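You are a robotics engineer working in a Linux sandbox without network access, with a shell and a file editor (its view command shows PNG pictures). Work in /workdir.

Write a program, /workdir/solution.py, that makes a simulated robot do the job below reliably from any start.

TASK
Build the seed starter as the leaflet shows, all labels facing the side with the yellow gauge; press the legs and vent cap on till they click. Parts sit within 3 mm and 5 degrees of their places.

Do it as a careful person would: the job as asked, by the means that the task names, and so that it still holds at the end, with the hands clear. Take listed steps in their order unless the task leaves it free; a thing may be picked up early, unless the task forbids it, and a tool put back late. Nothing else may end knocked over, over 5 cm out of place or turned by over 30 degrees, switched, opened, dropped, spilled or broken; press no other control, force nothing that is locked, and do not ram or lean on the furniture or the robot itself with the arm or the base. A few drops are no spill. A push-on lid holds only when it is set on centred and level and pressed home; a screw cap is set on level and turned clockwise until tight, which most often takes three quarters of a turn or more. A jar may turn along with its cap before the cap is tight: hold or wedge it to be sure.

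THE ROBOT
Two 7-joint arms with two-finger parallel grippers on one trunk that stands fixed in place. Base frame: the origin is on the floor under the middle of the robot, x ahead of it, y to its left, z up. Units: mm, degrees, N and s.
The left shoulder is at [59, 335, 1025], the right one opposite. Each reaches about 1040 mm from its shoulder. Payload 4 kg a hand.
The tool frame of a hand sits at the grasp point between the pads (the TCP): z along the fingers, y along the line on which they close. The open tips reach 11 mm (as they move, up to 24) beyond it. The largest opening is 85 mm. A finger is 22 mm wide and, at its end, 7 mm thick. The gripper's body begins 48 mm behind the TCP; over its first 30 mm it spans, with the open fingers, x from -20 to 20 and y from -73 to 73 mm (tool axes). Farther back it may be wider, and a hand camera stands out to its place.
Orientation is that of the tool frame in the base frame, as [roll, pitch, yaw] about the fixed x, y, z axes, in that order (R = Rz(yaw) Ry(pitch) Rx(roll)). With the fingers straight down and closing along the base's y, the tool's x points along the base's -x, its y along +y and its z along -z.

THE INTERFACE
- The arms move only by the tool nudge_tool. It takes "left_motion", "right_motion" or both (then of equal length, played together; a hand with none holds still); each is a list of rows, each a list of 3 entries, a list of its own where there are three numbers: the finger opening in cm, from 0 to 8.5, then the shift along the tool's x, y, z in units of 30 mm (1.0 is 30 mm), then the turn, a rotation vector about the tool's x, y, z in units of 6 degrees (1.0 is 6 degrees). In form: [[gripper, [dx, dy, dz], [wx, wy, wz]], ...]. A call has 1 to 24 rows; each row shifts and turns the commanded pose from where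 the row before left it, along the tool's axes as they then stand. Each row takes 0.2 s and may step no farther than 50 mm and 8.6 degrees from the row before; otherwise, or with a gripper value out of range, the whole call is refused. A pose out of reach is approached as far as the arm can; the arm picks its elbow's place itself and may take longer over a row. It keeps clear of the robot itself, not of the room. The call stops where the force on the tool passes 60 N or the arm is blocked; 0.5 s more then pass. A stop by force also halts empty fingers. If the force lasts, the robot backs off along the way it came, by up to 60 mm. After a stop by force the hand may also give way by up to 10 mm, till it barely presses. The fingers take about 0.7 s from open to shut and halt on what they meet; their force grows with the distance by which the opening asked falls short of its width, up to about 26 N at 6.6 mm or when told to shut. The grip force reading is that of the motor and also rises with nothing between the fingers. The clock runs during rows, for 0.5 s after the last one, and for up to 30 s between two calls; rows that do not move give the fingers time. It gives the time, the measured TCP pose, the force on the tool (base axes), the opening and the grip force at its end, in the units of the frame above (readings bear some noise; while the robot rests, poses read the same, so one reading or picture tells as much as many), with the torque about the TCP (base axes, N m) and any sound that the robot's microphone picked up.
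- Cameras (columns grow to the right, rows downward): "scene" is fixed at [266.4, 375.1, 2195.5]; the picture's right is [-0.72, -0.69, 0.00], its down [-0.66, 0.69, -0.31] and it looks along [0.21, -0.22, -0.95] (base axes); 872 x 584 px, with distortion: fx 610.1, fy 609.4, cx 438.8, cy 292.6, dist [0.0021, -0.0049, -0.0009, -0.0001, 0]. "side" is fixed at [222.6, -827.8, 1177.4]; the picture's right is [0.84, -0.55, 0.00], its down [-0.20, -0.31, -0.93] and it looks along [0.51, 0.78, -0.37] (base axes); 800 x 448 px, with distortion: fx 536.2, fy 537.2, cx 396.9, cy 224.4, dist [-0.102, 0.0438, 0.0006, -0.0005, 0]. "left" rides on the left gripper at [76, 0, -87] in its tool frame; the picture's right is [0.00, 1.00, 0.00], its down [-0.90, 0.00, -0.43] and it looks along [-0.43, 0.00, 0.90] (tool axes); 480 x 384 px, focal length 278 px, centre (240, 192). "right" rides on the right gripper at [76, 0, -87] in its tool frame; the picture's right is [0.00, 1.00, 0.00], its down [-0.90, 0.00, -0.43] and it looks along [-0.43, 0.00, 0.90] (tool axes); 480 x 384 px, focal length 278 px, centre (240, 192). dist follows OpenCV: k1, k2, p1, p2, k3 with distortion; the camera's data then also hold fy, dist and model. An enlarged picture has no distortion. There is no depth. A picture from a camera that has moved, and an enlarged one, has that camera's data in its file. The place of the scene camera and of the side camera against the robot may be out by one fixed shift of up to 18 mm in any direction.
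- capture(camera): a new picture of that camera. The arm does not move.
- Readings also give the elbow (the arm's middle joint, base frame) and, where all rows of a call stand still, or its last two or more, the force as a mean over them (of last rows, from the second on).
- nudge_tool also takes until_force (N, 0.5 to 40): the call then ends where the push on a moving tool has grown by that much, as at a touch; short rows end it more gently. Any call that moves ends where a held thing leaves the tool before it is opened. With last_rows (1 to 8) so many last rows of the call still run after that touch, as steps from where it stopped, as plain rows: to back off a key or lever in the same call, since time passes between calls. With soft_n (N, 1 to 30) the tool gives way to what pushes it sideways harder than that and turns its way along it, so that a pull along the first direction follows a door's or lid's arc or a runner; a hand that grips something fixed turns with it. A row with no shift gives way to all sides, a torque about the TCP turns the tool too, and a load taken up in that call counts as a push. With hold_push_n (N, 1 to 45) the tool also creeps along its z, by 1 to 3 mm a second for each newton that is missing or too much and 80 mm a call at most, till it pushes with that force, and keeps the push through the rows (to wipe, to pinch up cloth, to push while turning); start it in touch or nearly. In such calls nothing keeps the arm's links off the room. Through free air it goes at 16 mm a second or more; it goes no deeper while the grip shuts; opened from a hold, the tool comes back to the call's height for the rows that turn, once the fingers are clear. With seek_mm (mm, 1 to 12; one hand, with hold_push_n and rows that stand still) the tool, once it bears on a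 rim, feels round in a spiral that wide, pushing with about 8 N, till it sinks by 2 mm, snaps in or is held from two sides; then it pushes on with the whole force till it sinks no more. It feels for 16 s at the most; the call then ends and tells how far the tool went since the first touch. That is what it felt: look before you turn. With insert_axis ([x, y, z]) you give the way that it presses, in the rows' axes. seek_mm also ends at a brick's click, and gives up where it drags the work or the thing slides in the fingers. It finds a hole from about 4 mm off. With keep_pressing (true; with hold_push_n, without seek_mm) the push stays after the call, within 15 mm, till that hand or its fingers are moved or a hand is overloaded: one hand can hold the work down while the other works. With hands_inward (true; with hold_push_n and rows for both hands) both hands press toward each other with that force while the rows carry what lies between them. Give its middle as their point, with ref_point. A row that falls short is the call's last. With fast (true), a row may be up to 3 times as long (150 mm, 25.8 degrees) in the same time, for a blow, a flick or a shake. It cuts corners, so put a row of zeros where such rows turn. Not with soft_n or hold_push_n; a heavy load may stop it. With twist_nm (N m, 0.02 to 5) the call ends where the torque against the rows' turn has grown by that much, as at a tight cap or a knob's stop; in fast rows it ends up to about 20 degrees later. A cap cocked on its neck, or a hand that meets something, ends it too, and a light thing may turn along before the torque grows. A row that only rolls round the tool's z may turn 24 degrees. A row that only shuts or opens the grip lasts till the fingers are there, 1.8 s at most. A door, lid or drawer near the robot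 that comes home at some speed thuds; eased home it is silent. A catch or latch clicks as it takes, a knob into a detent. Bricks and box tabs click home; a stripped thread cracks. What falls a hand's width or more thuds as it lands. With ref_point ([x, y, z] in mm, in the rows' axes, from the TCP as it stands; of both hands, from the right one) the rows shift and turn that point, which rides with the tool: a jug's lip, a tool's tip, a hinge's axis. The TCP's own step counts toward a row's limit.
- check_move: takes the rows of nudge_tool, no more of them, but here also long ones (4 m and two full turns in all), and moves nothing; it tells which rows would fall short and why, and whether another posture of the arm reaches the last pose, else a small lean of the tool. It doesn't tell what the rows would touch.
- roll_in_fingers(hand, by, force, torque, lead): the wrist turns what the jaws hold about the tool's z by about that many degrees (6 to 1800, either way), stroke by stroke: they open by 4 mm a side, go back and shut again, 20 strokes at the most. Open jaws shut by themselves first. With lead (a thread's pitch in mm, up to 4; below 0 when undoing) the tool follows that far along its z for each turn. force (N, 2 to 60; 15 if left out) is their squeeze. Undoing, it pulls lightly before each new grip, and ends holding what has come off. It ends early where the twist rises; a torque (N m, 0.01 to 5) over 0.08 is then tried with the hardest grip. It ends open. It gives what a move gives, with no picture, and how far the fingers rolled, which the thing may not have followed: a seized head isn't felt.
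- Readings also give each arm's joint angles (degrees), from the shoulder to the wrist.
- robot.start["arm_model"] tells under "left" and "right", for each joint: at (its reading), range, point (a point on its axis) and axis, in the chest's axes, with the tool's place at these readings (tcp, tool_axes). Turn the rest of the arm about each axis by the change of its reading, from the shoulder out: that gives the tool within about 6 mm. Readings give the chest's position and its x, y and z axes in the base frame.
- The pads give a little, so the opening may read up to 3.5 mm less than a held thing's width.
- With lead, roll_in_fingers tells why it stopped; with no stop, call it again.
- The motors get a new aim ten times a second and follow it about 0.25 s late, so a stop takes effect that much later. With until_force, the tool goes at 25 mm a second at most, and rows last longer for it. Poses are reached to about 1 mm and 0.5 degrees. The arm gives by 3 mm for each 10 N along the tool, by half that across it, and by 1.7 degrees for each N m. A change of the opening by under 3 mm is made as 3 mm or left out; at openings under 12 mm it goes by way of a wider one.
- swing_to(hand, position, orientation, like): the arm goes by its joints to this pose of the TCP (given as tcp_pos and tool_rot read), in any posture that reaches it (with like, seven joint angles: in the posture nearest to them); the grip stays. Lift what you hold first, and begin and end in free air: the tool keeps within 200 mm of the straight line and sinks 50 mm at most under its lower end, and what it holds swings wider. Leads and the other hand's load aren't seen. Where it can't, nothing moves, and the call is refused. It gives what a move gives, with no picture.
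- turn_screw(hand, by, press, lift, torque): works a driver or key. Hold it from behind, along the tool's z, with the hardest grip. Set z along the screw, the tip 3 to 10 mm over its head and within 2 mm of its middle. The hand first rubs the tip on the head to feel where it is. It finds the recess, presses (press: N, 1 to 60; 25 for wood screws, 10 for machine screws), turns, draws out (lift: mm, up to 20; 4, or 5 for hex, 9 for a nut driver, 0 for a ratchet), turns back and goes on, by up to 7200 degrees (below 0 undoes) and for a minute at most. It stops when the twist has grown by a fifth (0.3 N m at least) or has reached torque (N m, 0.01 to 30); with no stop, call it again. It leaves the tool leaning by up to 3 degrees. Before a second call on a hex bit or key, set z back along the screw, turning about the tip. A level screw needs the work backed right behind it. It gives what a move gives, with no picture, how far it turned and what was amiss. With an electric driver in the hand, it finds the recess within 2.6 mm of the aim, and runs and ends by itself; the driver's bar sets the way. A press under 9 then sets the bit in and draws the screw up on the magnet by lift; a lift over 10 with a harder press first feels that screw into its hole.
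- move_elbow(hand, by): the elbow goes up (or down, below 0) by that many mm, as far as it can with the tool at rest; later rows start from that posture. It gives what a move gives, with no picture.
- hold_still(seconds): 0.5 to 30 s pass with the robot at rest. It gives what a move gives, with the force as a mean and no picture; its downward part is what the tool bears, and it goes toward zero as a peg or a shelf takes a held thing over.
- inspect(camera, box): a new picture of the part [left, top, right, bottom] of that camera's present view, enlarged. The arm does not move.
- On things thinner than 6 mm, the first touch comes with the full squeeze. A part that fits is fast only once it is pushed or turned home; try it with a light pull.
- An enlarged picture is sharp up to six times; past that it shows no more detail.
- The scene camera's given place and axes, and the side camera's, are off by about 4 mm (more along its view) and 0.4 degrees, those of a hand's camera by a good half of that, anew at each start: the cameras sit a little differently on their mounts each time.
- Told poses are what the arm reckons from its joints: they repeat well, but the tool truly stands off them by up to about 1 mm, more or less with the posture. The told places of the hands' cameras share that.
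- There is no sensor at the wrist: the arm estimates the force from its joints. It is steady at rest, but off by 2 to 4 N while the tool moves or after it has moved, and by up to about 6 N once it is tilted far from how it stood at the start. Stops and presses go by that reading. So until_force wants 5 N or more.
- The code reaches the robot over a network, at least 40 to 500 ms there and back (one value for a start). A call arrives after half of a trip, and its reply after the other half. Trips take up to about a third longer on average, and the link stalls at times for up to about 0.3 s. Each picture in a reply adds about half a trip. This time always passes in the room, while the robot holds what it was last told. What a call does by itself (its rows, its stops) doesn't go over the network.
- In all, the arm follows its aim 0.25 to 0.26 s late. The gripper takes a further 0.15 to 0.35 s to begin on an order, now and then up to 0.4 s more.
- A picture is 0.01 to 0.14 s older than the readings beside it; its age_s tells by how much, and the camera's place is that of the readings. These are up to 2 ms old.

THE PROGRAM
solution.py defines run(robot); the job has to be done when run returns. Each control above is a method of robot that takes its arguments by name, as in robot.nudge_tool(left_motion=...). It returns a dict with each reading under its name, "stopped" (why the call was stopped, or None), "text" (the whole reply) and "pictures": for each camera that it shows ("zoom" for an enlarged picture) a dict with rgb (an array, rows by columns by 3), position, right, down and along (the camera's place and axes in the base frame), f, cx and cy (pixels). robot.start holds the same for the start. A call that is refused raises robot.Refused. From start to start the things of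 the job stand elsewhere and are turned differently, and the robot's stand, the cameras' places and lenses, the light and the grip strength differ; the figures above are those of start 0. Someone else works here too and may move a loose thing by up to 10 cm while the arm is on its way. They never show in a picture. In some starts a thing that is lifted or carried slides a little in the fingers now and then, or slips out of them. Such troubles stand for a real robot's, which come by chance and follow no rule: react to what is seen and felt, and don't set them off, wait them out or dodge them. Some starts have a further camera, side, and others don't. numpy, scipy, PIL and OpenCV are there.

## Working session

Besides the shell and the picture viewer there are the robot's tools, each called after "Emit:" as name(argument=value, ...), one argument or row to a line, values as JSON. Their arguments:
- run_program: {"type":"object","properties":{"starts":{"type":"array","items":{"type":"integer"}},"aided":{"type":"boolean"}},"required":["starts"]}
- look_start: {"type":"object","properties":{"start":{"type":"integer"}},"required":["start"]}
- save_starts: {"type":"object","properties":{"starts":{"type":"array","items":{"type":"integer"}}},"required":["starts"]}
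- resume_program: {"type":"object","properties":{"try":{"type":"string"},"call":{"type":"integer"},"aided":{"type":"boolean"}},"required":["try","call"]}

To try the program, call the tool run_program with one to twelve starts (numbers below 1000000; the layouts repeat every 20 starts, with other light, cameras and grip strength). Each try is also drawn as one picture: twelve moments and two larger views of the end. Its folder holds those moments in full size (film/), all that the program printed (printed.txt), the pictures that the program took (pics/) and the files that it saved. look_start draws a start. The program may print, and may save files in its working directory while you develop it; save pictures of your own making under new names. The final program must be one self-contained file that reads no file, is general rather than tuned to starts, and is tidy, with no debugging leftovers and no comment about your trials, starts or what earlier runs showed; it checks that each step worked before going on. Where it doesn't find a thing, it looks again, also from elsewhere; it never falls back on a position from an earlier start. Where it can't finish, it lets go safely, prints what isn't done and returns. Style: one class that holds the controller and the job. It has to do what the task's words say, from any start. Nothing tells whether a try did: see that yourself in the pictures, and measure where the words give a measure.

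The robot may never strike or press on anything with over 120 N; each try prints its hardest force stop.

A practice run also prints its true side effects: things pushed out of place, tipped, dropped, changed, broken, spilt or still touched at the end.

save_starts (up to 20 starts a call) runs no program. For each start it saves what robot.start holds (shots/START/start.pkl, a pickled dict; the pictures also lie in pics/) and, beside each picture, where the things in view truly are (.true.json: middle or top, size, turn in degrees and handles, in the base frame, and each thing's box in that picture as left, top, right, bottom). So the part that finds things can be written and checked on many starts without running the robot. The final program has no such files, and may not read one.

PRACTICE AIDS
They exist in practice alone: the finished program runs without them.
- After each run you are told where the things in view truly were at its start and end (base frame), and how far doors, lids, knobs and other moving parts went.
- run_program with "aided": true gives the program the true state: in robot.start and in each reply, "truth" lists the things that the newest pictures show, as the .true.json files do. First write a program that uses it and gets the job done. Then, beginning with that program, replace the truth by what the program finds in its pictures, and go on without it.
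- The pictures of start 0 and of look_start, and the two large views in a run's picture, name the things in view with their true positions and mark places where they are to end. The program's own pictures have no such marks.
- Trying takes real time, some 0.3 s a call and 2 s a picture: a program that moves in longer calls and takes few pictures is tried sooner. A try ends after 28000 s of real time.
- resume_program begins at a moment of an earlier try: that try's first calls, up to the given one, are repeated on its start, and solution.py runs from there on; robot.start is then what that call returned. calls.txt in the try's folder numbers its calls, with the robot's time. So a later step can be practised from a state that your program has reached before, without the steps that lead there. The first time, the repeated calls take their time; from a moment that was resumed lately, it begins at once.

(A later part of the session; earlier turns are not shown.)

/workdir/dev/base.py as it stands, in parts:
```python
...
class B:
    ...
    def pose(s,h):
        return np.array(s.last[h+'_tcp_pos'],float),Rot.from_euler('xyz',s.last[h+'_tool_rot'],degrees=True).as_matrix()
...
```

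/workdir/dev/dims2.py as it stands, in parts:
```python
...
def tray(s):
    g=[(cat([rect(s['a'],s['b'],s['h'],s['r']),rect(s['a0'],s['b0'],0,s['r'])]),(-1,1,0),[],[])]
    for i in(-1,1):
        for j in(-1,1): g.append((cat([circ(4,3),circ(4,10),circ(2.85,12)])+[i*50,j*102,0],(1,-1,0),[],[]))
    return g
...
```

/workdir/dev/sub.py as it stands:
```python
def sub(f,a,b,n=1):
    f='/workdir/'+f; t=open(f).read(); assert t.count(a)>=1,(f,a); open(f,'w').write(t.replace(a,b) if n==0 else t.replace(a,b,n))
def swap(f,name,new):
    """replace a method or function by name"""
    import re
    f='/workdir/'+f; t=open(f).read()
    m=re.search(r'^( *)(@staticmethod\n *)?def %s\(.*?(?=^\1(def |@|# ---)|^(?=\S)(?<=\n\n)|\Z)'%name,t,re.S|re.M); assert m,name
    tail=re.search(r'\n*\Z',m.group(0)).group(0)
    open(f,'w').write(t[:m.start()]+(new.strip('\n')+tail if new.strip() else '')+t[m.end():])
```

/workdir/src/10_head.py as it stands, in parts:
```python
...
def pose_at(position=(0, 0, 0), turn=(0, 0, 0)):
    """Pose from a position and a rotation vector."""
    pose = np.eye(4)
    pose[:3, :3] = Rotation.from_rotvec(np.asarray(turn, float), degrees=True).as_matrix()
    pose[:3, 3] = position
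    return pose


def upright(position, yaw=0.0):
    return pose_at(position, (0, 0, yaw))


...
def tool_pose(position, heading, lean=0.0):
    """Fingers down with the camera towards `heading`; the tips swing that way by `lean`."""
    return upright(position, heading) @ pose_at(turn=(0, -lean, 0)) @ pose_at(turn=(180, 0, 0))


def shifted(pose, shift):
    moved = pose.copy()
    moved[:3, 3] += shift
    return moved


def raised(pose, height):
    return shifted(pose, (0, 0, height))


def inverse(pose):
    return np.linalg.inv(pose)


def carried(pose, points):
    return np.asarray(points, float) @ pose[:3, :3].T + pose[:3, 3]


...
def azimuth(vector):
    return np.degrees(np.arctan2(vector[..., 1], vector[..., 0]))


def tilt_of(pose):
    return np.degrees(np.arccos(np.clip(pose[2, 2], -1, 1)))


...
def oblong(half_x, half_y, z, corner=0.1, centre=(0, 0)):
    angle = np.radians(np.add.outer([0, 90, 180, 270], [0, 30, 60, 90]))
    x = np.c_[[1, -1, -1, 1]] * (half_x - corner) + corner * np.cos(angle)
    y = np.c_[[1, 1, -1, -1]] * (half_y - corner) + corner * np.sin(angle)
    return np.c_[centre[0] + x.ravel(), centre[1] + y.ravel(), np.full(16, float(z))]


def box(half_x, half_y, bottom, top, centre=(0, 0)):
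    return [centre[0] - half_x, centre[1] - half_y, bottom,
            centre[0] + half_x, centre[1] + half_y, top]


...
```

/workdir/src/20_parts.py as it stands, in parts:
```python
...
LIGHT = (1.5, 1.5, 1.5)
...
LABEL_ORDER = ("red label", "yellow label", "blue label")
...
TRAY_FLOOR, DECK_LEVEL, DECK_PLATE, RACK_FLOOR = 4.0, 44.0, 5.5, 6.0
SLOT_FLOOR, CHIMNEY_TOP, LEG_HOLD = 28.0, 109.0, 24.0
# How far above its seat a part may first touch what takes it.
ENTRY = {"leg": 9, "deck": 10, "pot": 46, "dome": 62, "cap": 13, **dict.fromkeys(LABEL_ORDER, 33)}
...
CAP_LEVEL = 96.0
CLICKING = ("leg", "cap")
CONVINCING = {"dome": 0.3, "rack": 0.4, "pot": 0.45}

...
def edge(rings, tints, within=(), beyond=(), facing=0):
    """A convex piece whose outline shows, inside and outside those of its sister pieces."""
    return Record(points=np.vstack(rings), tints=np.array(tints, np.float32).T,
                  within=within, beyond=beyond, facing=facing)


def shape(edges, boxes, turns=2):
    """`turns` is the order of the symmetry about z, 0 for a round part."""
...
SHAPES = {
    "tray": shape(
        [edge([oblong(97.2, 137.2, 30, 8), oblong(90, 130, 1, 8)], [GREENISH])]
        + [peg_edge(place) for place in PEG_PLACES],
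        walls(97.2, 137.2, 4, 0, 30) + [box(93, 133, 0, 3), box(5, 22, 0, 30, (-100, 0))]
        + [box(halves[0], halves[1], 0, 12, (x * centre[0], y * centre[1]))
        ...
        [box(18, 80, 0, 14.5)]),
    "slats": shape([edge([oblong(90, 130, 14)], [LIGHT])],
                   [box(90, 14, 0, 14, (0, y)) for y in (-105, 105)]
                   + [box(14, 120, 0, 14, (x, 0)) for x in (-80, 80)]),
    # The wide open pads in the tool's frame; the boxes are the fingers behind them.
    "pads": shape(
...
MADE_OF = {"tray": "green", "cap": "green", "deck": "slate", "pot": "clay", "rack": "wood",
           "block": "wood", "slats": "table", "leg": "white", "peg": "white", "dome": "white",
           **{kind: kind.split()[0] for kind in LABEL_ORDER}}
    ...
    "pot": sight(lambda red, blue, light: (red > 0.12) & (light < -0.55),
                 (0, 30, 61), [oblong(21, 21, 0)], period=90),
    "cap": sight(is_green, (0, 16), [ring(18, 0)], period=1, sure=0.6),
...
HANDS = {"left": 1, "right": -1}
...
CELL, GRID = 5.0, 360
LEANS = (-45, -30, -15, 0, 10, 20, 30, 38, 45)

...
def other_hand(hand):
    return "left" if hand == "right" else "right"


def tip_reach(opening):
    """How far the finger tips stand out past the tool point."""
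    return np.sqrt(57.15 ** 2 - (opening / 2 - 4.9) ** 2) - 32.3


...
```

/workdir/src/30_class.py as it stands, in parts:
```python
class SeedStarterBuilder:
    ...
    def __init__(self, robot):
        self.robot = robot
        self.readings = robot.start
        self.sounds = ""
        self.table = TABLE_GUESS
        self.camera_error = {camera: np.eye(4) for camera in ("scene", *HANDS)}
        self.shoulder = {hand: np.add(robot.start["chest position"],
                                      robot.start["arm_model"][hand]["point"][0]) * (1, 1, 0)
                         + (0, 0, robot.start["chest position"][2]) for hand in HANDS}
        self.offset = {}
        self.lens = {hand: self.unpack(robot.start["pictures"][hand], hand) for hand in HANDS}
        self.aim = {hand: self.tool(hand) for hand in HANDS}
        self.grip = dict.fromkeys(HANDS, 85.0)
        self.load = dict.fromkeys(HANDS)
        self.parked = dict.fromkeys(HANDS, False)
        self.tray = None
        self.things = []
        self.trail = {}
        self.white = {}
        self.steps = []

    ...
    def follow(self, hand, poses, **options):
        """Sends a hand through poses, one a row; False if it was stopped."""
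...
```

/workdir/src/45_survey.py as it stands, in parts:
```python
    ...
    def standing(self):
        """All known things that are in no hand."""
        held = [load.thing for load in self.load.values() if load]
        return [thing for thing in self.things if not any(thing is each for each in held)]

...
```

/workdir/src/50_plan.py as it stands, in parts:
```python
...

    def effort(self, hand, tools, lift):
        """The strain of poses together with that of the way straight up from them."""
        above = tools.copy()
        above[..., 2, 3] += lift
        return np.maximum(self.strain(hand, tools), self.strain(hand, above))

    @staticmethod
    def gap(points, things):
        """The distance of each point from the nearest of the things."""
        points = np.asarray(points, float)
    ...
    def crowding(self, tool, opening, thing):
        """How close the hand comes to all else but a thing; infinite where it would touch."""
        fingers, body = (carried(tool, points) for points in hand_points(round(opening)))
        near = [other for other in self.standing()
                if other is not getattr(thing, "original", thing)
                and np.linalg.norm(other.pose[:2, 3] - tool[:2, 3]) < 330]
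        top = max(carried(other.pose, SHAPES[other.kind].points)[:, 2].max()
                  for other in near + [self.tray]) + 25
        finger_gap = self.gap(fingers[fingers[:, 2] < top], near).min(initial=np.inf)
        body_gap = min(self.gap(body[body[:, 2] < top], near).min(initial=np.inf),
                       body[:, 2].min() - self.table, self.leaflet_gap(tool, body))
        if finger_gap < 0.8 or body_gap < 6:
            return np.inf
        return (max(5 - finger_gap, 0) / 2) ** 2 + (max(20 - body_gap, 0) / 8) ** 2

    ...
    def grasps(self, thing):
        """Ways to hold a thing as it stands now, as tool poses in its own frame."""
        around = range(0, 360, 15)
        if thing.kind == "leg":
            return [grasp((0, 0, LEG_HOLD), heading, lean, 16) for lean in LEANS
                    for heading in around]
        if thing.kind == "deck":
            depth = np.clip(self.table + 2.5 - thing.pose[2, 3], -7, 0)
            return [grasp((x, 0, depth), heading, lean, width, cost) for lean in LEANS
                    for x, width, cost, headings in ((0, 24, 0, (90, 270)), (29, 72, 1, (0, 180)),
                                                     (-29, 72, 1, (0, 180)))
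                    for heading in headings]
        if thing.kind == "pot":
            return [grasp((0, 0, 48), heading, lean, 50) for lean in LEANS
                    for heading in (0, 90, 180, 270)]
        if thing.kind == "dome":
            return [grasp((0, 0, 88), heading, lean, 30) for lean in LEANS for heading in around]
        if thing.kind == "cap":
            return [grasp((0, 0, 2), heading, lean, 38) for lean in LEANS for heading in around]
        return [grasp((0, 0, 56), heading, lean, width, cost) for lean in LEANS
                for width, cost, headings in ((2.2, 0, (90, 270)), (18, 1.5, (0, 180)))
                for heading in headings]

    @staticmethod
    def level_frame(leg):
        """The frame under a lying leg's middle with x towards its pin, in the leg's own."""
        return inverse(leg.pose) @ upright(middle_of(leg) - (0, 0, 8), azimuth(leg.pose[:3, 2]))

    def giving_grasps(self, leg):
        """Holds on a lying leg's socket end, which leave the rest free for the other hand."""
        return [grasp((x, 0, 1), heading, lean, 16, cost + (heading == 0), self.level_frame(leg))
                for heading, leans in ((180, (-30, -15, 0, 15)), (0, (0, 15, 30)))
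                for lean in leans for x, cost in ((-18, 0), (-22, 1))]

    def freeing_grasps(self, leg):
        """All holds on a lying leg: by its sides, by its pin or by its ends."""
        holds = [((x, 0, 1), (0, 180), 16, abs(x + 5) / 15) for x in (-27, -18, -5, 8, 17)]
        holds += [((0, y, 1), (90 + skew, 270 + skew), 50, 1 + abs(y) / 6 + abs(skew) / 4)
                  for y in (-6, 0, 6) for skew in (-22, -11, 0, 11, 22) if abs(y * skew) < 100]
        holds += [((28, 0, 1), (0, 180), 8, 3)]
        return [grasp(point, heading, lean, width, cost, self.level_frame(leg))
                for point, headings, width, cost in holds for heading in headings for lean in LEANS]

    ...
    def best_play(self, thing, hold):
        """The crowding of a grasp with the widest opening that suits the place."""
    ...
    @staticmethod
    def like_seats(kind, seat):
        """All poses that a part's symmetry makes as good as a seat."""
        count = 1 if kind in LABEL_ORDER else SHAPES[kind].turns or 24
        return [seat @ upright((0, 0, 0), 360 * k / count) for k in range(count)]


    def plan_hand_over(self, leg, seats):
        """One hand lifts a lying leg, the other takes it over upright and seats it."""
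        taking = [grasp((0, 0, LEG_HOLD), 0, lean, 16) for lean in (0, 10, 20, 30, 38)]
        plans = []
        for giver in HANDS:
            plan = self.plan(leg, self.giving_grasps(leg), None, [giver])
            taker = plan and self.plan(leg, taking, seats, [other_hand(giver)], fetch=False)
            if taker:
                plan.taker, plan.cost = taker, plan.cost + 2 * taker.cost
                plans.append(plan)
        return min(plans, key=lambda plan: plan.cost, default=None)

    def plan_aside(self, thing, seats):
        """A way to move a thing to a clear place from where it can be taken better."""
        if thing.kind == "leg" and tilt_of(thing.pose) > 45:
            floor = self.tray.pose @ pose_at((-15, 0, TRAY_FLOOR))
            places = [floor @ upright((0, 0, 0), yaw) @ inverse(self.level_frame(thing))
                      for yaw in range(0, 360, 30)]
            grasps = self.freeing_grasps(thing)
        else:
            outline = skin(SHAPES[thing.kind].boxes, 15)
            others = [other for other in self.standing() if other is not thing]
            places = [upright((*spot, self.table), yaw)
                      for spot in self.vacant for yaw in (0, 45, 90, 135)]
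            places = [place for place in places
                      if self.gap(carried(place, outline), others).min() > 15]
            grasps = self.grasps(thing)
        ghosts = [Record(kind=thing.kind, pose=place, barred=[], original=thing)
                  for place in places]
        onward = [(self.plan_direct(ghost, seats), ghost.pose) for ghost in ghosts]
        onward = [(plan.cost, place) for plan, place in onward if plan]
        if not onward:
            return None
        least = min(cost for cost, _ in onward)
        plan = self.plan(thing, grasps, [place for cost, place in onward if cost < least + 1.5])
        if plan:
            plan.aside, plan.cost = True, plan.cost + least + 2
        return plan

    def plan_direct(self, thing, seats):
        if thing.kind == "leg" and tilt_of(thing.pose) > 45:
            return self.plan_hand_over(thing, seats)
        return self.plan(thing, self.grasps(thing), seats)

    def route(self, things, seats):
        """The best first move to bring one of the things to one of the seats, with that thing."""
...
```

```bash
cd /workdir && cat dev/hook.py dev/mkresume.py dev/sub.py dev/env.py dev/build.py dev/mont.py; cat /tmp/t.py; ls; ls tries 2>/dev/null | tail -30; nproc; free -g
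```

```text
# ---- development hook: logging and overlays
import pickle, time as _time
np.set_printoptions(suppress=True, precision=2, linewidth=200)
_LOG = open('log.txt', 'w'); _B = SeedStarterBuilder; _N = Record(calls=0, pics=0, fits=0, depth=0, truth=None)
def log(*a): print('  ' * _N.depth + ' '.join(str(x) for x in a), file=_LOG, flush=True)
def P(T): return '[%.1f %.1f %.1f | yaw %.1f tilt %.1f]' % (*T[:3, 3], azimuth(T[:3, 2]) if 45 < tilt_of(T) < 135 else azimuth(T[:3, 0]), tilt_of(T))
def _s(v):
    if isinstance(v, np.ndarray) and v.shape == (4, 4): return P(v)
    if isinstance(v, Record):
        if hasattr(v, 'grasp'): return 'plan(%s cost %.1f lean %s w %s play %s drop %s)' % (v.hand, v.cost, v.grasp.lean, v.grasp.width, v.play, v.drop)
        if hasattr(v, 'kind') and hasattr(v, 'seat'): return v.kind + P(v.seat)
        if hasattr(v, 'kind') and hasattr(v, 'pose'): return v.kind + P(v.pose)
        return 'rec'
    if isinstance(v, (list, tuple)): return '(%s)' % ','.join(_s(x) for x in v) if len(v) < 4 else '<%d>' % len(v)
    if isinstance(v, float): return '%.2f' % v
    return str(v)[:60]
def _wrap(name):
    f = getattr(_B, name, None)
    if not f: return
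    def g(self, *a, **k):
        log('>', name, *[_s(x) for x in a], '@%d t=%.0f' % (_N.calls, self.readings['time_s'])); _N.depth += 1
        try: r = f(self, *a, **k)
        finally: _N.depth -= 1
        if r is not None: log('<', name, _s(r))
        return r
    setattr(_B, name, g)
for _n in "find_tray touch_floor survey sweep read_rack install pick hand_over lower_load press check_seat feel_down check_load recover set_down".split(): _wrap(_n)
class _Count:
    def __init__(s, r): s._r = r; s.start = r.start; s.Refused = r.Refused
    def __getattr__(s, n):
        f = getattr(s._r, n)
        def g(**k):
            _N.calls += 1
            try: r = f(**k)
            except s._r.Refused as e: log('REFUSED', n, e); raise
            if r.get('stopped') and 'as much as was asked' not in r['stopped']: log('STOP', r['stopped'][:150])
            if r.get('heard'): log('HEARD', r['heard'], '@%d' % _N.calls)
            if r.get('truth') and n in ('capture', 'inspect'): _N.truth = r['truth']
            for l in r['text'].split('\n'):
                if 'reach' in l or 'slid' in l or 'slip' in l: log('NOTE', l[:200])
            return r
        return g
_fit = _B.fit
def _fit2(self, pictures, kind, guess, spread, pivot=None, screens=()):
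    pose, score = _fit(self, pictures, kind, guess, spread, pivot, screens)
    pic = pictures[0]
    if pic.camera != 'scene':
        _N.fits += 1; im = np.ascontiguousarray(pic.rgb[:, :, ::-1].clip(0, 255).astype(np.uint8))
        for T, c in ((guess, (255, 0, 255)), (pose, (0, 255, 255))):
            for u in self.project(pic, carried(T, self.outline(pic, kind, T, screens)[0]))[0]: cv2.circle(im, (int(u[0] * 16), int(u[1] * 16)), 12, c, -1, cv2.LINE_AA, 4)
        name = 'f%03d' % _N.fits; cv2.putText(im, '%s %.2f' % (kind, score), (150, 14), 0, .45, (0, 255, 255)); cv2.imwrite(name + '.jpg', im)
        pickle.dump(dict(pic={**vars(pic), 'rgb': pic.rgb.clip(0, 255).round().astype(np.uint8)}, kind=kind, guess=guess, spread=spread, pivot=pivot, screens=list(screens), pose=pose), open(name + '.pkl', 'wb'))
        pv = upright(carried(guess, (0, 0, SHAPES[kind].height / 2))) if pivot is None else pivot
        d = inverse(pv) @ pose @ inverse(guess) @ pv
        log(name, kind, '%.2f' % score, P(pose), 'd', d[:3, 3].round(1), turn_of(d).round(1))
    return pose, score
_B.fit = _fit2
_init = _B.__init__
def _init2(self, robot): _init(self, _Count(robot))
_B.__init__ = _init2
def dump(b):
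    for t in b.things: log('   ', t.kind, P(t.pose), 'mid', middle_of(t).round(1), 'loose' if t.loose else 'fixed', round(getattr(t, 'score', 0), 2))
_req = _B.require
def _req2(ok, what):
    if not ok: log('FAIL', what)
    _req(ok, what)
_B.require = staticmethod(_req2)
_inst = _B.install
def _inst2(self, *a):
    pickle.dump({k: v for k, v in vars(self).items() if k not in ('robot', 'readings', 'lens')}, open('state%d.pkl' % _N.calls, 'wb'))
    if any(not base.thing for base in a[0].bases): log('SKIP (no base)', a[0].kind); return
    try: _inst(self, *a)
    except RuntimeError as e: log('GAVE UP', a[0].kind, e); print('GAVE UP', a[0].kind, e)
_B.install = _inst2
_fd = _B.feel_down
def _fd2(self, hand, goal, *a, **k):
    m0 = self.tool(hand); r = _fd(self, hand, goal, *a, **k); m = self.tool(hand)
    log('  miss before', (m0 - goal)[:2, 3], 'after', (m - goal)[:2, 3], 'rot', turn_of(m @ inverse(goal)), 'F', self.force(hand), 'w', self.opening(hand))
    return r
_B.feel_down = _fd2
_pr = _B.press
def _pr2(self, hand, *a):
    m0 = self.tool(hand); r = _pr(self, hand, *a); m = self.tool(hand)
    log('  pressed', (m - m0)[:3, 3], 'rot', turn_of(m @ inverse(m0)), 'F', self.force(hand), 'w', self.opening(hand)); return r
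_B.press = _pr2
_th = _B.take_hold
def _th2(self, hand, *a):
    try: _th(self, hand, *a)
    finally: log('  held w', self.opening(hand), 'F', self.force(hand))
_B.take_hold = _th2
_sv = _B.survey
def _sv2(self, *a):
    _sv(self, *a); dump(self)
_B.survey = _sv2
import traceback
_run = run
def run(robot):
    try: _run(robot)
    except Exception: log(traceback.format_exc()); print(traceback.format_exc()[-300:])
    log('calls', _N.calls)
# mkresume.py try call [extra.py]: solution.py that goes on from the state saved at that call
import sys,base64,pickle,subprocess,zlib
tr,call=sys.argv[1],sys.argv[2]
blob=base64.b64encode(zlib.compress(open(f'/workdir/runs/{tr}/state{call}.pkl','rb').read())).decode()
extra=open(sys.argv[3]).read() if len(sys.argv)>3 else 'def _go(b): b.assemble()\n'
open('/tmp/res.py','w').write(f'''
import base64, zlib
_STATE = pickle.loads(zlib.decompress(base64.b64decode("{blob}")))
{extra}
def _run(robot):
    b = object.__new__(_B); vars(b).update(_STATE); b.robot = _Count(robot); _N.calls = {call}
    b.readings = b.robot.hold_still(seconds=0.5)
    for k, v in _DEFAULTS().items():
        if not hasattr(b, k): setattr(b, k, v)
    b.lens = {{hand: b.capture(hand) for hand in HANDS}}
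    _go(b)
def _DEFAULTS(): return dict(steps=[])
''')
subprocess.run(['python','/workdir/dev/build.py','/workdir/dev/hook.py','/tmp/res.py'],check=True)
def sub(f,a,b,n=1):
    f='/workdir/'+f; t=open(f).read(); assert t.count(a)>=1,(f,a); open(f,'w').write(t.replace(a,b) if n==0 else t.replace(a,b,n))
def swap(f,name,new):
    """replace a method or function by name"""
    import re
    f='/workdir/'+f; t=open(f).read()
    m=re.search(r'^( *)(@staticmethod\n *)?def %s\(.*?(?=^\1(def |@|# ---)|^(?=\S)(?<=\n\n)|\Z)'%name,t,re.S|re.M); assert m,name
    tail=re.search(r'\n*\Z',m.group(0)).group(0)
    open(f,'w').write(t[:m.start()]+(new.strip('\n')+tail if new.strip() else '')+t[m.end():])
import sys,time,json,pickle,glob,os; sys.path.insert(0,'/workdir/dev'); import build
G=build.load(); globals().update({k:v for k,v in G.items() if k!='__name__'})
np.set_printoptions(suppress=True,precision=2,linewidth=200)
def builder(s=0): return SeedStarterBuilder(Record(start=pickle.load(open(f'/workdir/shots/{s%20}/start.pkl','rb'))))
def loadfit(f):
    d=pickle.load(open(f,'rb')); p=Record(**d['pic']); p.rgb=p.rgb.astype(np.float32); d['pic']=p; return Record(**d)
def P(T): return '[%.1f %.1f %.1f | yaw %.1f tilt %.1f]' % (*T[:3, 3], azimuth(T[:3, 2]) if 45 < tilt_of(T) < 135 else azimuth(T[:3, 0]), tilt_of(T))
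def back(pic,uv,z):
    r=pic.pose[:3,:3]@np.r_[(np.array(uv,float)-pic.centre)/pic.focal,1]; o=pic.pose[:3,3]; return o+r*(z-o[2])/r[2]
def overlay(b,pic,kind,poses,screens=(),sc=1):
    im=np.ascontiguousarray(pic.rgb[:,:,::-1].clip(0,255).astype(np.uint8)); im=cv2.resize(im,None,fx=sc,fy=sc,interpolation=cv2.INTER_CUBIC)
    for T,c in zip(poses,((0,255,255),(255,0,255),(0,255,0))):
        for u in b.project(pic,carried(T,b.outline(pic,kind,T,screens)[0]))[0]:
            u=(u+.5)*sc-.5; cv2.circle(im,(int(u[0]*16),int(u[1]*16)),12,c,-1,cv2.LINE_AA,4)
    return im
import glob,sys
def text(): return ''.join(open(f).read() for f in sorted(glob.glob('/workdir/src/*.py')))
def load():
    g={'__name__':'sol'}; t=text(); open('/tmp/sol.py','w').write(t); exec(compile(t,'/tmp/sol.py','exec'),g); return g
if __name__=='__main__':
    t=text()
    for f in sys.argv[1:]: t+='\n\n'+open(f).read()
    compile(t,'solution.py','exec'); open('/workdir/solution.py','w').write(t)
import sys,cv2,numpy as np
# mont.py out cols scale files...
out,cols,sc=sys.argv[1],int(sys.argv[2]),float(sys.argv[3])
ims=[]
for f in sys.argv[4:]:
    im=cv2.imread(f); im=cv2.resize(im,None,fx=sc,fy=sc,interpolation=cv2.INTER_AREA if sc<1 else cv2.INTER_CUBIC)
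    cv2.putText(im,f.split('/')[-1][:-4],(3,14),cv2.FONT_HERSHEY_SIMPLEX,0.45,(0,255,255),1); ims.append(im)
H=max(i.shape[0] for i in ims); W=max(i.shape[1] for i in ims)
R=(len(ims)+cols-1)//cols
o=np.zeros((R*H,cols*W,3),np.uint8)
for j,im in enumerate(ims): o[(j//cols)*H:(j//cols)*H+im.shape[0],(j%cols)*W:(j%cols)*W+im.shape[1]]=im
cv2.imwrite(out,o)
import sys; sys.path.insert(0,'dev')
from env import *
r='runs/015_start0'; b=builder(0)
st=pickle.load(open(sorted(glob.glob(r+'/state*.pkl'),key=lambda f:int(f.split('state')[1][:-4]))[-2],'rb')); vars(b).update(st); b.trail={}; b.white={}
b.things=[t for t in b.things if not(t.loose and 'label' in t.kind)]
for k in (2,12): b.note_white([loadfit(f'{r}/f{j:03d}.pkl').pic for j in range(k,k+10,2)])
import re
L=open(r+'/log.txt').read().split('\n')
fs=[L[i+1].split()[0] for i,l in enumerate(L) if '> read_rack' in l and L[i+1].strip().startswith('f')]
ps=[]
for f in fs[-10:]:
    p=loadfit(f'{r}/{f}.pkl').pic
    if all(np.linalg.norm(p.pose-q.pose)>30 for q in ps): ps.append(p)
print(len(ps),[p.camera for p in ps],b.white)
ims=[np.ascontiguousarray(p.rgb[:,:,::-1].astype(np.uint8)) for p in ps]
for kind in LABEL_ORDER:
    t0=time.time(); cl=b.clues(ps[-1:],kind); print(kind,'%.1fs'%(time.time()-t0),[c.round() for c in cl])
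    for c in cl[:3]:
        t0=time.time(); th=b.identify(ps,kind,c); print('  %.1fs'%(time.time()-t0),th and (P(th.pose),middle_of(th),th.score))
        if th:
            b.things.append(th)
            for p,im in zip(ps,ims):
                for u in b.project(p,carried(th.pose,b.outline(p,kind,th.pose)[0]))[0]: cv2.circle(im,tuple(u.round().astype(int)),1,(255,255,255),-1)
cv2.imwrite('/tmp/m.png',np.hstack(ims))
data
dev
pics
runs
shots
solution.py
src
start0
2
               total        used        free      shared  buff/cache   available
Mem:               3           0           3           0           0           3
Swap:              0           0           0
```

View /workdir/start0/pics/000_scene.png

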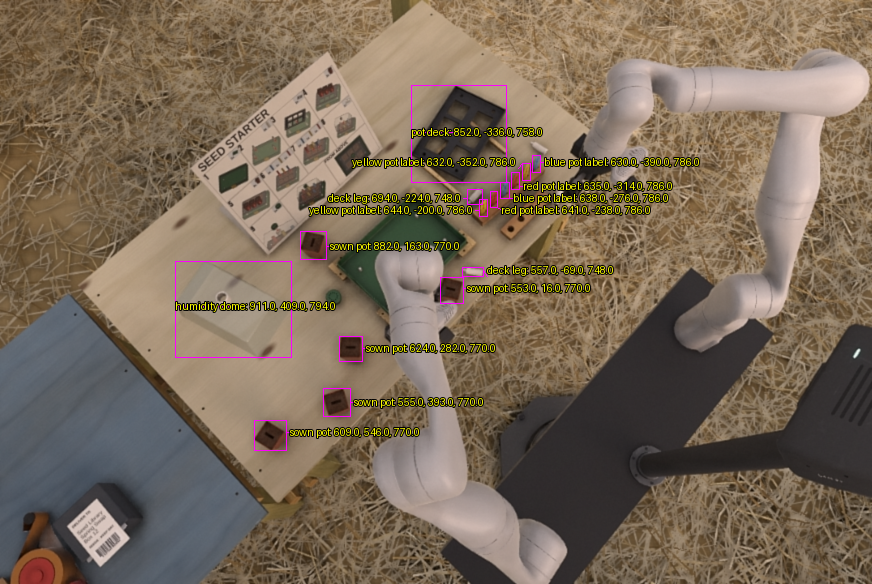

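View /tmp/m.png

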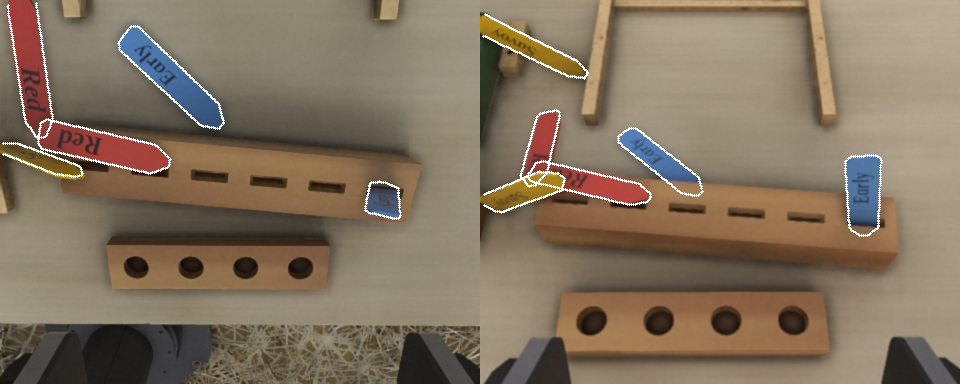

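```bash
cd /workdir && cp -r src /tmp/src_before && cat > /tmp/e1.py <<'EOF'
import sys; sys.path.insert(0,'/workdir/dev')
from sub import *
# ---- geometry
swap('src/10_head.py','lying','''
def side_frame(height, side):
    """At a height on a part's axis, with x along that axis and z towards one of its sides."""
    return upright((0, 0, height), side + 180) @ pose_at(turn=(0, -90, 0))


def lying(middle, yaw, length, side=180):
    """Pose of a part that lies with its z axis along `yaw` and one of its sides up."""
    return upright(middle, yaw) @ inverse(side_frame(length / 2, side))
''')
# ---- parts
sub('src/20_parts.py','''    "slats": shape([edge([oblong(90, 130, 14)], [LIGHT])],
                   [box(90, 14, 0, 14, (0, y)) for y in (-105, 105)]
                   + [box(14, 120, 0, 14, (x, 0)) for x in (-80, 80)]),
''','')
sub('src/20_parts.py','''"block": "wood", "slats": "table", "leg"''','''"block": "wood", "leg"''')
swap('src/20_parts.py','part','''
def part(kind, pose, loose=True, exact=False, slot=None, stray=False, score=1.0):
    """A known thing; `slot` is its place in the rack and `barred` lists grasps that failed."""
    return Record(kind=kind, pose=pose, loose=loose, exact=exact, slot=slot, stray=stray,
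                  score=score, barred=[])
''')
sub('src/20_parts.py','''CLICKING = ("leg", "cap")
''','''SLENDER = ("leg", *LABEL_ORDER)
# Parts that click, with the height at which finger tips can bear on them and the opening for it.
CLICKING = {"leg": (40, 10), "cap": (16, 0)}
''')
sub('src/20_parts.py','''(0, 30, 61), [oblong(21, 21, 0)], period=90),''','''(0, 30, 61), [oblong(21, 21, 0)], period=90, sure=0.35),''')
sub('src/20_parts.py','''LEANS = (-45''','''UP = np.array([0, 0, 1.0])
LEANS = (-45''')
sub('src/30_class.py','''        self.trail = {}
''','''        self.shunned = []
        self.trail = {}
''')
swap('src/30_class.py','feel_down','''
    def feel_down(self, hand, goal, step=1.5, up=UP):
        """Goes down to a goal in short steps till something is touched; returns the way left."""
        self.aim[hand] = self.tool(hand)
        height = (self.aim[hand] - goal)[:3, 3] @ up
        heights = np.linspace(height, 0, max(int(np.ceil(height / step)), 1) + 1)
        self.follow(hand, [shifted(goal, each * up) for each in heights[1:]], until_force=6.0)
        return (self.tool(hand) - goal)[:3, 3] @ up
''')
# ---- planning
f='src/50_plan.py'
swap(f,'effort','''
    def effort(self, hand, tools, lift):
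        """The strain of poses together with that of the way straight up from them."""
        above = tools.copy()
        above[..., 2, 3] += lift
        strain = np.maximum(self.strain(hand, tools), self.strain(hand, above))
        _, slant, rise = np.moveaxis(tools[..., 2, :3], -1, 0)
        return np.where((rise < -0.5) & (abs(slant) < 0.72), strain + (slant / 0.3) ** 2, np.inf)
''')
sub(f,'''        if finger_gap < 0.8 or body_gap < 6:''','''        if finger_gap < 0.8 or body_gap < 6 or fingers[:, 2].min() < self.table - 1.5:''')
swap(f,'level_frame','''
    @staticmethod
    def sides(thing):
        """The sides of a thing from which it can be pinched and on which it can lie."""
        top = azimuth(thing.pose[2, :3])
        return {"leg": [top], "cap": top + np.arange(0, 360, 30), "deck": [], "dome": []}.get(
            thing.kind, range(0, 360, 90))
''')
swap(f,'giving_grasps','''
    def pinches(self, thing):
        """Ways to hold a thing that has toppled, as tool poses in its own frame."""
        found = []
        for side in self.sides(thing):
            # Where on the axis, how far past it the tips reach, the width and the cost.
            if thing.kind == "leg":
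                holds = [(z, 7, 16, abs(z - 12) / 15) for z in (-2, 3, 7, 20, 33, 42)]
                holds += [(53, 7, 8, 3)]
                found += [grasp((0, y, -7), heading + skew, lean, 50,
                                1 + abs(y) / 6 + abs(skew) / 4, side_frame(25, side))
                          for y, skew in product((-6, 0, 6), (-22, -11, 0, 11, 22))
                          if abs(y * skew) < 100 for heading in (90, 270) for lean in LEANS]
            elif thing.kind == "cap":
                holds = [(8, 6, 38, 0), (-2, 14, 38, 0), (18, 14, 38, 0)]
            elif thing.kind == "pot":
                holds = [(38, 14, 48, 0), (44, 0, 48, 1)]
            elif side % 180:
                holds = [(z, 4, 2.2, 1) for z in (15, 40, 65)]
            else:
                holds = [(z, -1.1, 18, abs(z - 30) / 40) for z in (18, 30, 43, 56, 68)]
            found += [grasp((0, 0, -depth), heading, lean, width,
                            cost + (depth < 0) * abs(lean) / 12, side_frame(z, side), depth < 0)
                      for z, depth, width, cost in holds
                      for heading in (0, 180) for lean in (*LEANS, 55)]
        return found
''')
swap(f,'freeing_grasps','''
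    def giving_grasps(self, thing):
        """Pinches near the foot of a slender thing, which leave its top to the other hand."""
        found = []
        for each in self.pinches(thing):
            (camera, across, ahead), height = each.tool[2, :3], each.pivot[2, 3]
            if (0 < height < (10 if thing.kind == "leg" else 35) and 15 < each.width < 20
                    and (-0.05 if camera > 0 else -0.27) < ahead < 0.52):
                each.cost += camera > 0
                found.append(each)
        return found
''')
sub(f,"(camera, across, ahead), height","(camera, _, ahead), height")
swap(f,'plan','''
    def plan(self, thing, grasps, seats, hands=HANDS, fetch=True, dues=0.0):
        """The easiest clear way to take a thing and to set it on one of the seats, or None.

        `dues` are what it will cost to go on from each of the seats.
        """
        options = []
        tools = np.reshape([each.tool for each in grasps], (-1, 4, 4))
        for hand in hands:
            costs = np.array([each.cost for each in grasps])[:, None] + dues
            if fetch:
                costs = costs + self.effort(hand, thing.pose @ tools, 60)[:, None]
            if seats:
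                costs = costs + self.effort(hand, np.array(seats)[None] @ tools[:, None],
                                            ENTRY[thing.kind] + 15)
            options += [(costs[index], hand, *index) for index in zip(*np.where(costs < 30))]
        best, least, plays, patience = None, np.inf, {}, 800
        for cost, hand, number, place in sorted(options):
            if cost >= least or not patience:
                break
            hold = grasps[number]
            if fetch and number not in plays:
                plays[number] = self.best_play(thing, hold)
            crowd, play = plays.get(number, (0, 16))
            cost, drop = cost + crowd, 0.0
            if seats and cost < least:
                crowd, drop = min(
                    (self.crowding(raised(seats[place] @ hold.tool, drop), hold.width + 5, thing)
                     + drop / 5, drop) for drop in ((0, 10) if thing.kind == "pot" else (0,)))
                cost, patience = cost + crowd, patience - 1
            if cost < least:
                least = cost
                best = Record(cost=cost, hand=hand, grasp=hold, play=play, drop=drop,
                              seat=seats[place] if seats else None, taker=None, aside=False)
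        return best
''')
swap(f,'like_seats','''
    @staticmethod
    def like_seats(thing, seat):
        """All poses that are as good as a seat; a label from the rack keeps its front."""
        count = 1 if thing.slot else SHAPES[thing.kind].turns or 24
        return [seat @ upright((0, 0, 0), 360 * k / count) for k in range(count)]
''')
swap(f,'plan_hand_over','''
    def plan_hand_over(self, thing, seats):
        """One hand lifts a lying thing, the other takes it over upright and seats it."""
        height, width = (LEG_HOLD, 16) if thing.kind == "leg" else (LABEL_HOLD, 18)
        taking = [grasp((0, 0, height), 0, lean, width) for lean in (0, 10, 20, 30, 38)]
        giving, plans = self.giving_grasps(thing), []
        for giver in HANDS:
            plan = self.plan(thing, giving, None, [giver])
            taker = plan and self.plan(thing, taking, seats, [other_hand(giver)], fetch=False)
            if taker:
                plan.taker, plan.cost = taker, plan.cost + 2 * taker.cost
                plans.append(plan)
        return min(plans, key=lambda plan: plan.cost, default=None)

    def rests(self, thing):
        """Poses in which a thing can be left where there is room; legs stay inside the tray."""
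        model = SHAPES[thing.kind]
        others = [other for other in self.standing() if other is not thing] + self.shunned
        spots = [carried(self.tray.pose, (-15, y, TRAY_FLOOR)) for y in (0, -50, 50)]
        if thing.kind != "leg":
            spots = []
            for side in (-1, 1):
                grid = carried(self.tray.pose, [(x, side * y, 0) for x in range(-120, 90, 20)
                                                for y in range(200, 410, 20)])
                room = np.minimum(self.gap(grid + 8 * UP, others), np.ptp(model.points) / 2 + 70)
                spots.append(grid[np.argmax(room - abs(grid[:, 0] - 540) / 8 - np.linalg.norm(
                    grid - thing.pose[:3, 3], axis=1) / 25)])
        attitudes = [] if thing.kind in LABEL_ORDER else [np.eye(4)]
        if thing.kind in SLENDER or tilt_of(thing.pose) > 45:
            attitudes += [lying((0, 0, 0), 0, model.height, side) for side in self.sides(thing)]
        places = []
        for spot, attitude, yaw in product(spots, attitudes, range(0, 360, 30)):
            place = upright(spot - UP * carried(attitude, model.points)[:, 2].min(), yaw) @ attitude
            outline = carried(place, model.skin)
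            if self.gap(outline[outline[:, 2] > spot[2] + 12 * (thing.kind == "leg") - 1],
                        others).min() > 10:
                places.append(place)
        return places
''')
sub(f,'''[grasp((0, 0, 56), heading''','''[grasp((0, 0, LABEL_HOLD), heading''')
sub('src/20_parts.py','''SLOT_FLOOR, CHIMNEY_TOP, LEG_HOLD = 28.0, 109.0, 24.0''','''SLOT_FLOOR, CHIMNEY_TOP, LEG_HOLD, LABEL_HOLD = 28.0, 109.0, 24.0, 56.0''')
swap(f,'plan_aside','''
    def plan_aside(self, thing, seats):
        """A way to move a thing to a clear place from where it can be taken better."""
        places, dues = self.rests(thing), []
        for place in places:
            ghost = Record(kind=thing.kind, pose=place, barred=[], original=thing)
            down = tilt_of(place) > 45
            if down and thing.kind != "leg" and (thing.kind not in SLENDER or place[2, 1] ** 2 > 0.5):
                # It is still to be raised or to fall flat, best with its top towards the robot.
                dues.append(12 + 2 * place[0, 2])
            else:
                onward = self.plan_direct(ghost, seats)
                dues.append(2 + onward.cost if onward else np.inf)
        grasps = self.pinches(thing) if tilt_of(thing.pose) > 35 else []
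        grasps += self.grasps(thing) if tilt_of(thing.pose) < 55 else []
        plan = self.plan(thing, grasps, places, dues=np.array(dues)) if places else None
        if plan:
            plan.aside = True
        return plan
''')
swap(f,'plan_direct','''
    def plan_direct(self, thing, seats):
        if tilt_of(thing.pose) < 45:
            return self.plan(thing, self.grasps(thing), seats)
        return self.plan_hand_over(thing, seats) if thing.kind in SLENDER else None
''')
swap(f,'route','''
    def route(self, things, seat):
        """The best first move to bring one of the things to a seat, with that thing."""
        plans = []
        for planner in (self.plan_direct, self.plan_aside):
            plans += [(plan, thing) for thing in things
                      for plan in [planner(thing, self.like_seats(thing, seat))] if plan]
            if any(plan.cost < 6 for plan, _ in plans):
                break
        return min(plans, default=(None, None), key=lambda each: each[0].cost
                   + np.linalg.norm((each[1].pose - seat)[:2, 3]) / 60)
''')
swap('src/20_parts.py','grasp','''
def grasp(point, heading, lean, width, cost=0.0, frame=np.eye(4), flat=False):
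    """Pads whose lowest corners are level with a point and that cover the line above it.

    On a `flat` thing they go on down from there till they touch what it lies on.
    """
    side = np.sign(lean) or 1
    back = side * 11 * max(1 - abs(lean) / 45, 0)
    corner = carried(upright(point, heading), (-back, 0, 0))
    tool = tool_pose(corner, heading, lean) @ pose_at((side * 11, 0, -tip_reach(width)))
    return Record(tool=frame @ tool, width=width, lean=lean, flat=flat,
                  pivot=frame @ upright(np.add(point, (0, 0, 0 if flat else 8)), heading),
                  cost=cost + (lean / (40 if lean > 0 else 20)) ** 2)
''')
EOF
python /tmp/e1.py && cat dev/t_plan.py && tail -5 src/20_parts.py | cat -A | tail -4
```

```text
import sys; sys.path.insert(0,'dev')
from env import *
def S(p): return 'NONE' if not p else '%s%.1f/%d%s%s%s'%(p.hand[0].upper(),p.cost,p.grasp.lean,'' if p.play==16 else 'p%d'%p.play,'D' if p.drop else '','w%d'%p.grasp.width if p.grasp.width in (18,72) else '')
for s in map(int,sys.argv[1:]):
    t0=time.time(); b=builder(s); b.things=pickle.load(open(f'data/s{s}/things.pkl','rb')); b.tray=b.things[0]; T=b.tray.pose
    loose=lambda k:[t for t in b.things if t.kind==k and t.loose]
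    out=['%d %s'%(s,T[:2,3].round())]
    o=[]
    for l in loose('leg'):
        p=b.plan(l,b.giving_grasps(l),None)
        if p and p.cost<3: o.append(S(p)); continue
        seats=[lying(T[:3,3]+(0,0,11),yaw,50)@inverse(b.level_frame(l)) for yaw in range(0,360,30)]
        seats=[upright(T[:3,3]+(0,0,3),yaw)@inverse(b.level_frame(l)) for yaw in range(0,360,30)]
        q=b.plan(l,b.freeing_grasps(l),seats); o.append('(%s>%s w%s)'%(S(p),S(q),q and q.grasp.width))
    out.append('give '+' '.join(o)); o=[]
    for l,pl in zip(loose('leg'),PEG_PLACES):
        seat=T@pose_at((*pl,3)); gs=[grasp((0,0,24),0,lean,16) for lean in (0,10,20,30,38)]
        o.append('|'.join(S(b.plan(l,gs,b.like_seats('leg',seat),[h],False)) for h in HANDS)); l.pose=seat; l.loose=False
    
    steps=[('deck',(0,0,43))]+[('pot',(*p,3)) for p in POT_PLACES]+[(k,(*p,28)) for k,p in zip(LABEL_ORDER*2,POT_PLACES)]+[('dome',(0,0,48)),('cap',(0,0,144))]
    o=[]
    for k,at in steps:
        seat=T@pose_at(at); c=[(b.plan(t,b.grasps(t),b.like_seats(k,seat)),t) for t in loose(k)]
        if not c: o.append(k[:3]+':?'); continue
        p,t=min(c,key=lambda x:x[0].cost if x[0] else 1e9); o.append(k[:3]+':'+S(p)); t.pose=seat; t.loose=False
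    print('; '.join(out),' '.join(x for x in o if 'NONE' in x),'t%.0f'%(time.time()-t0),flush=True)
                  pivot=frame @ upright(np.add(point, (0, 0, 0 if flat else 8)), heading),$
                  cost=cost + (lean / (40 if lean > 0 else 20)) ** 2)$
$
$
```

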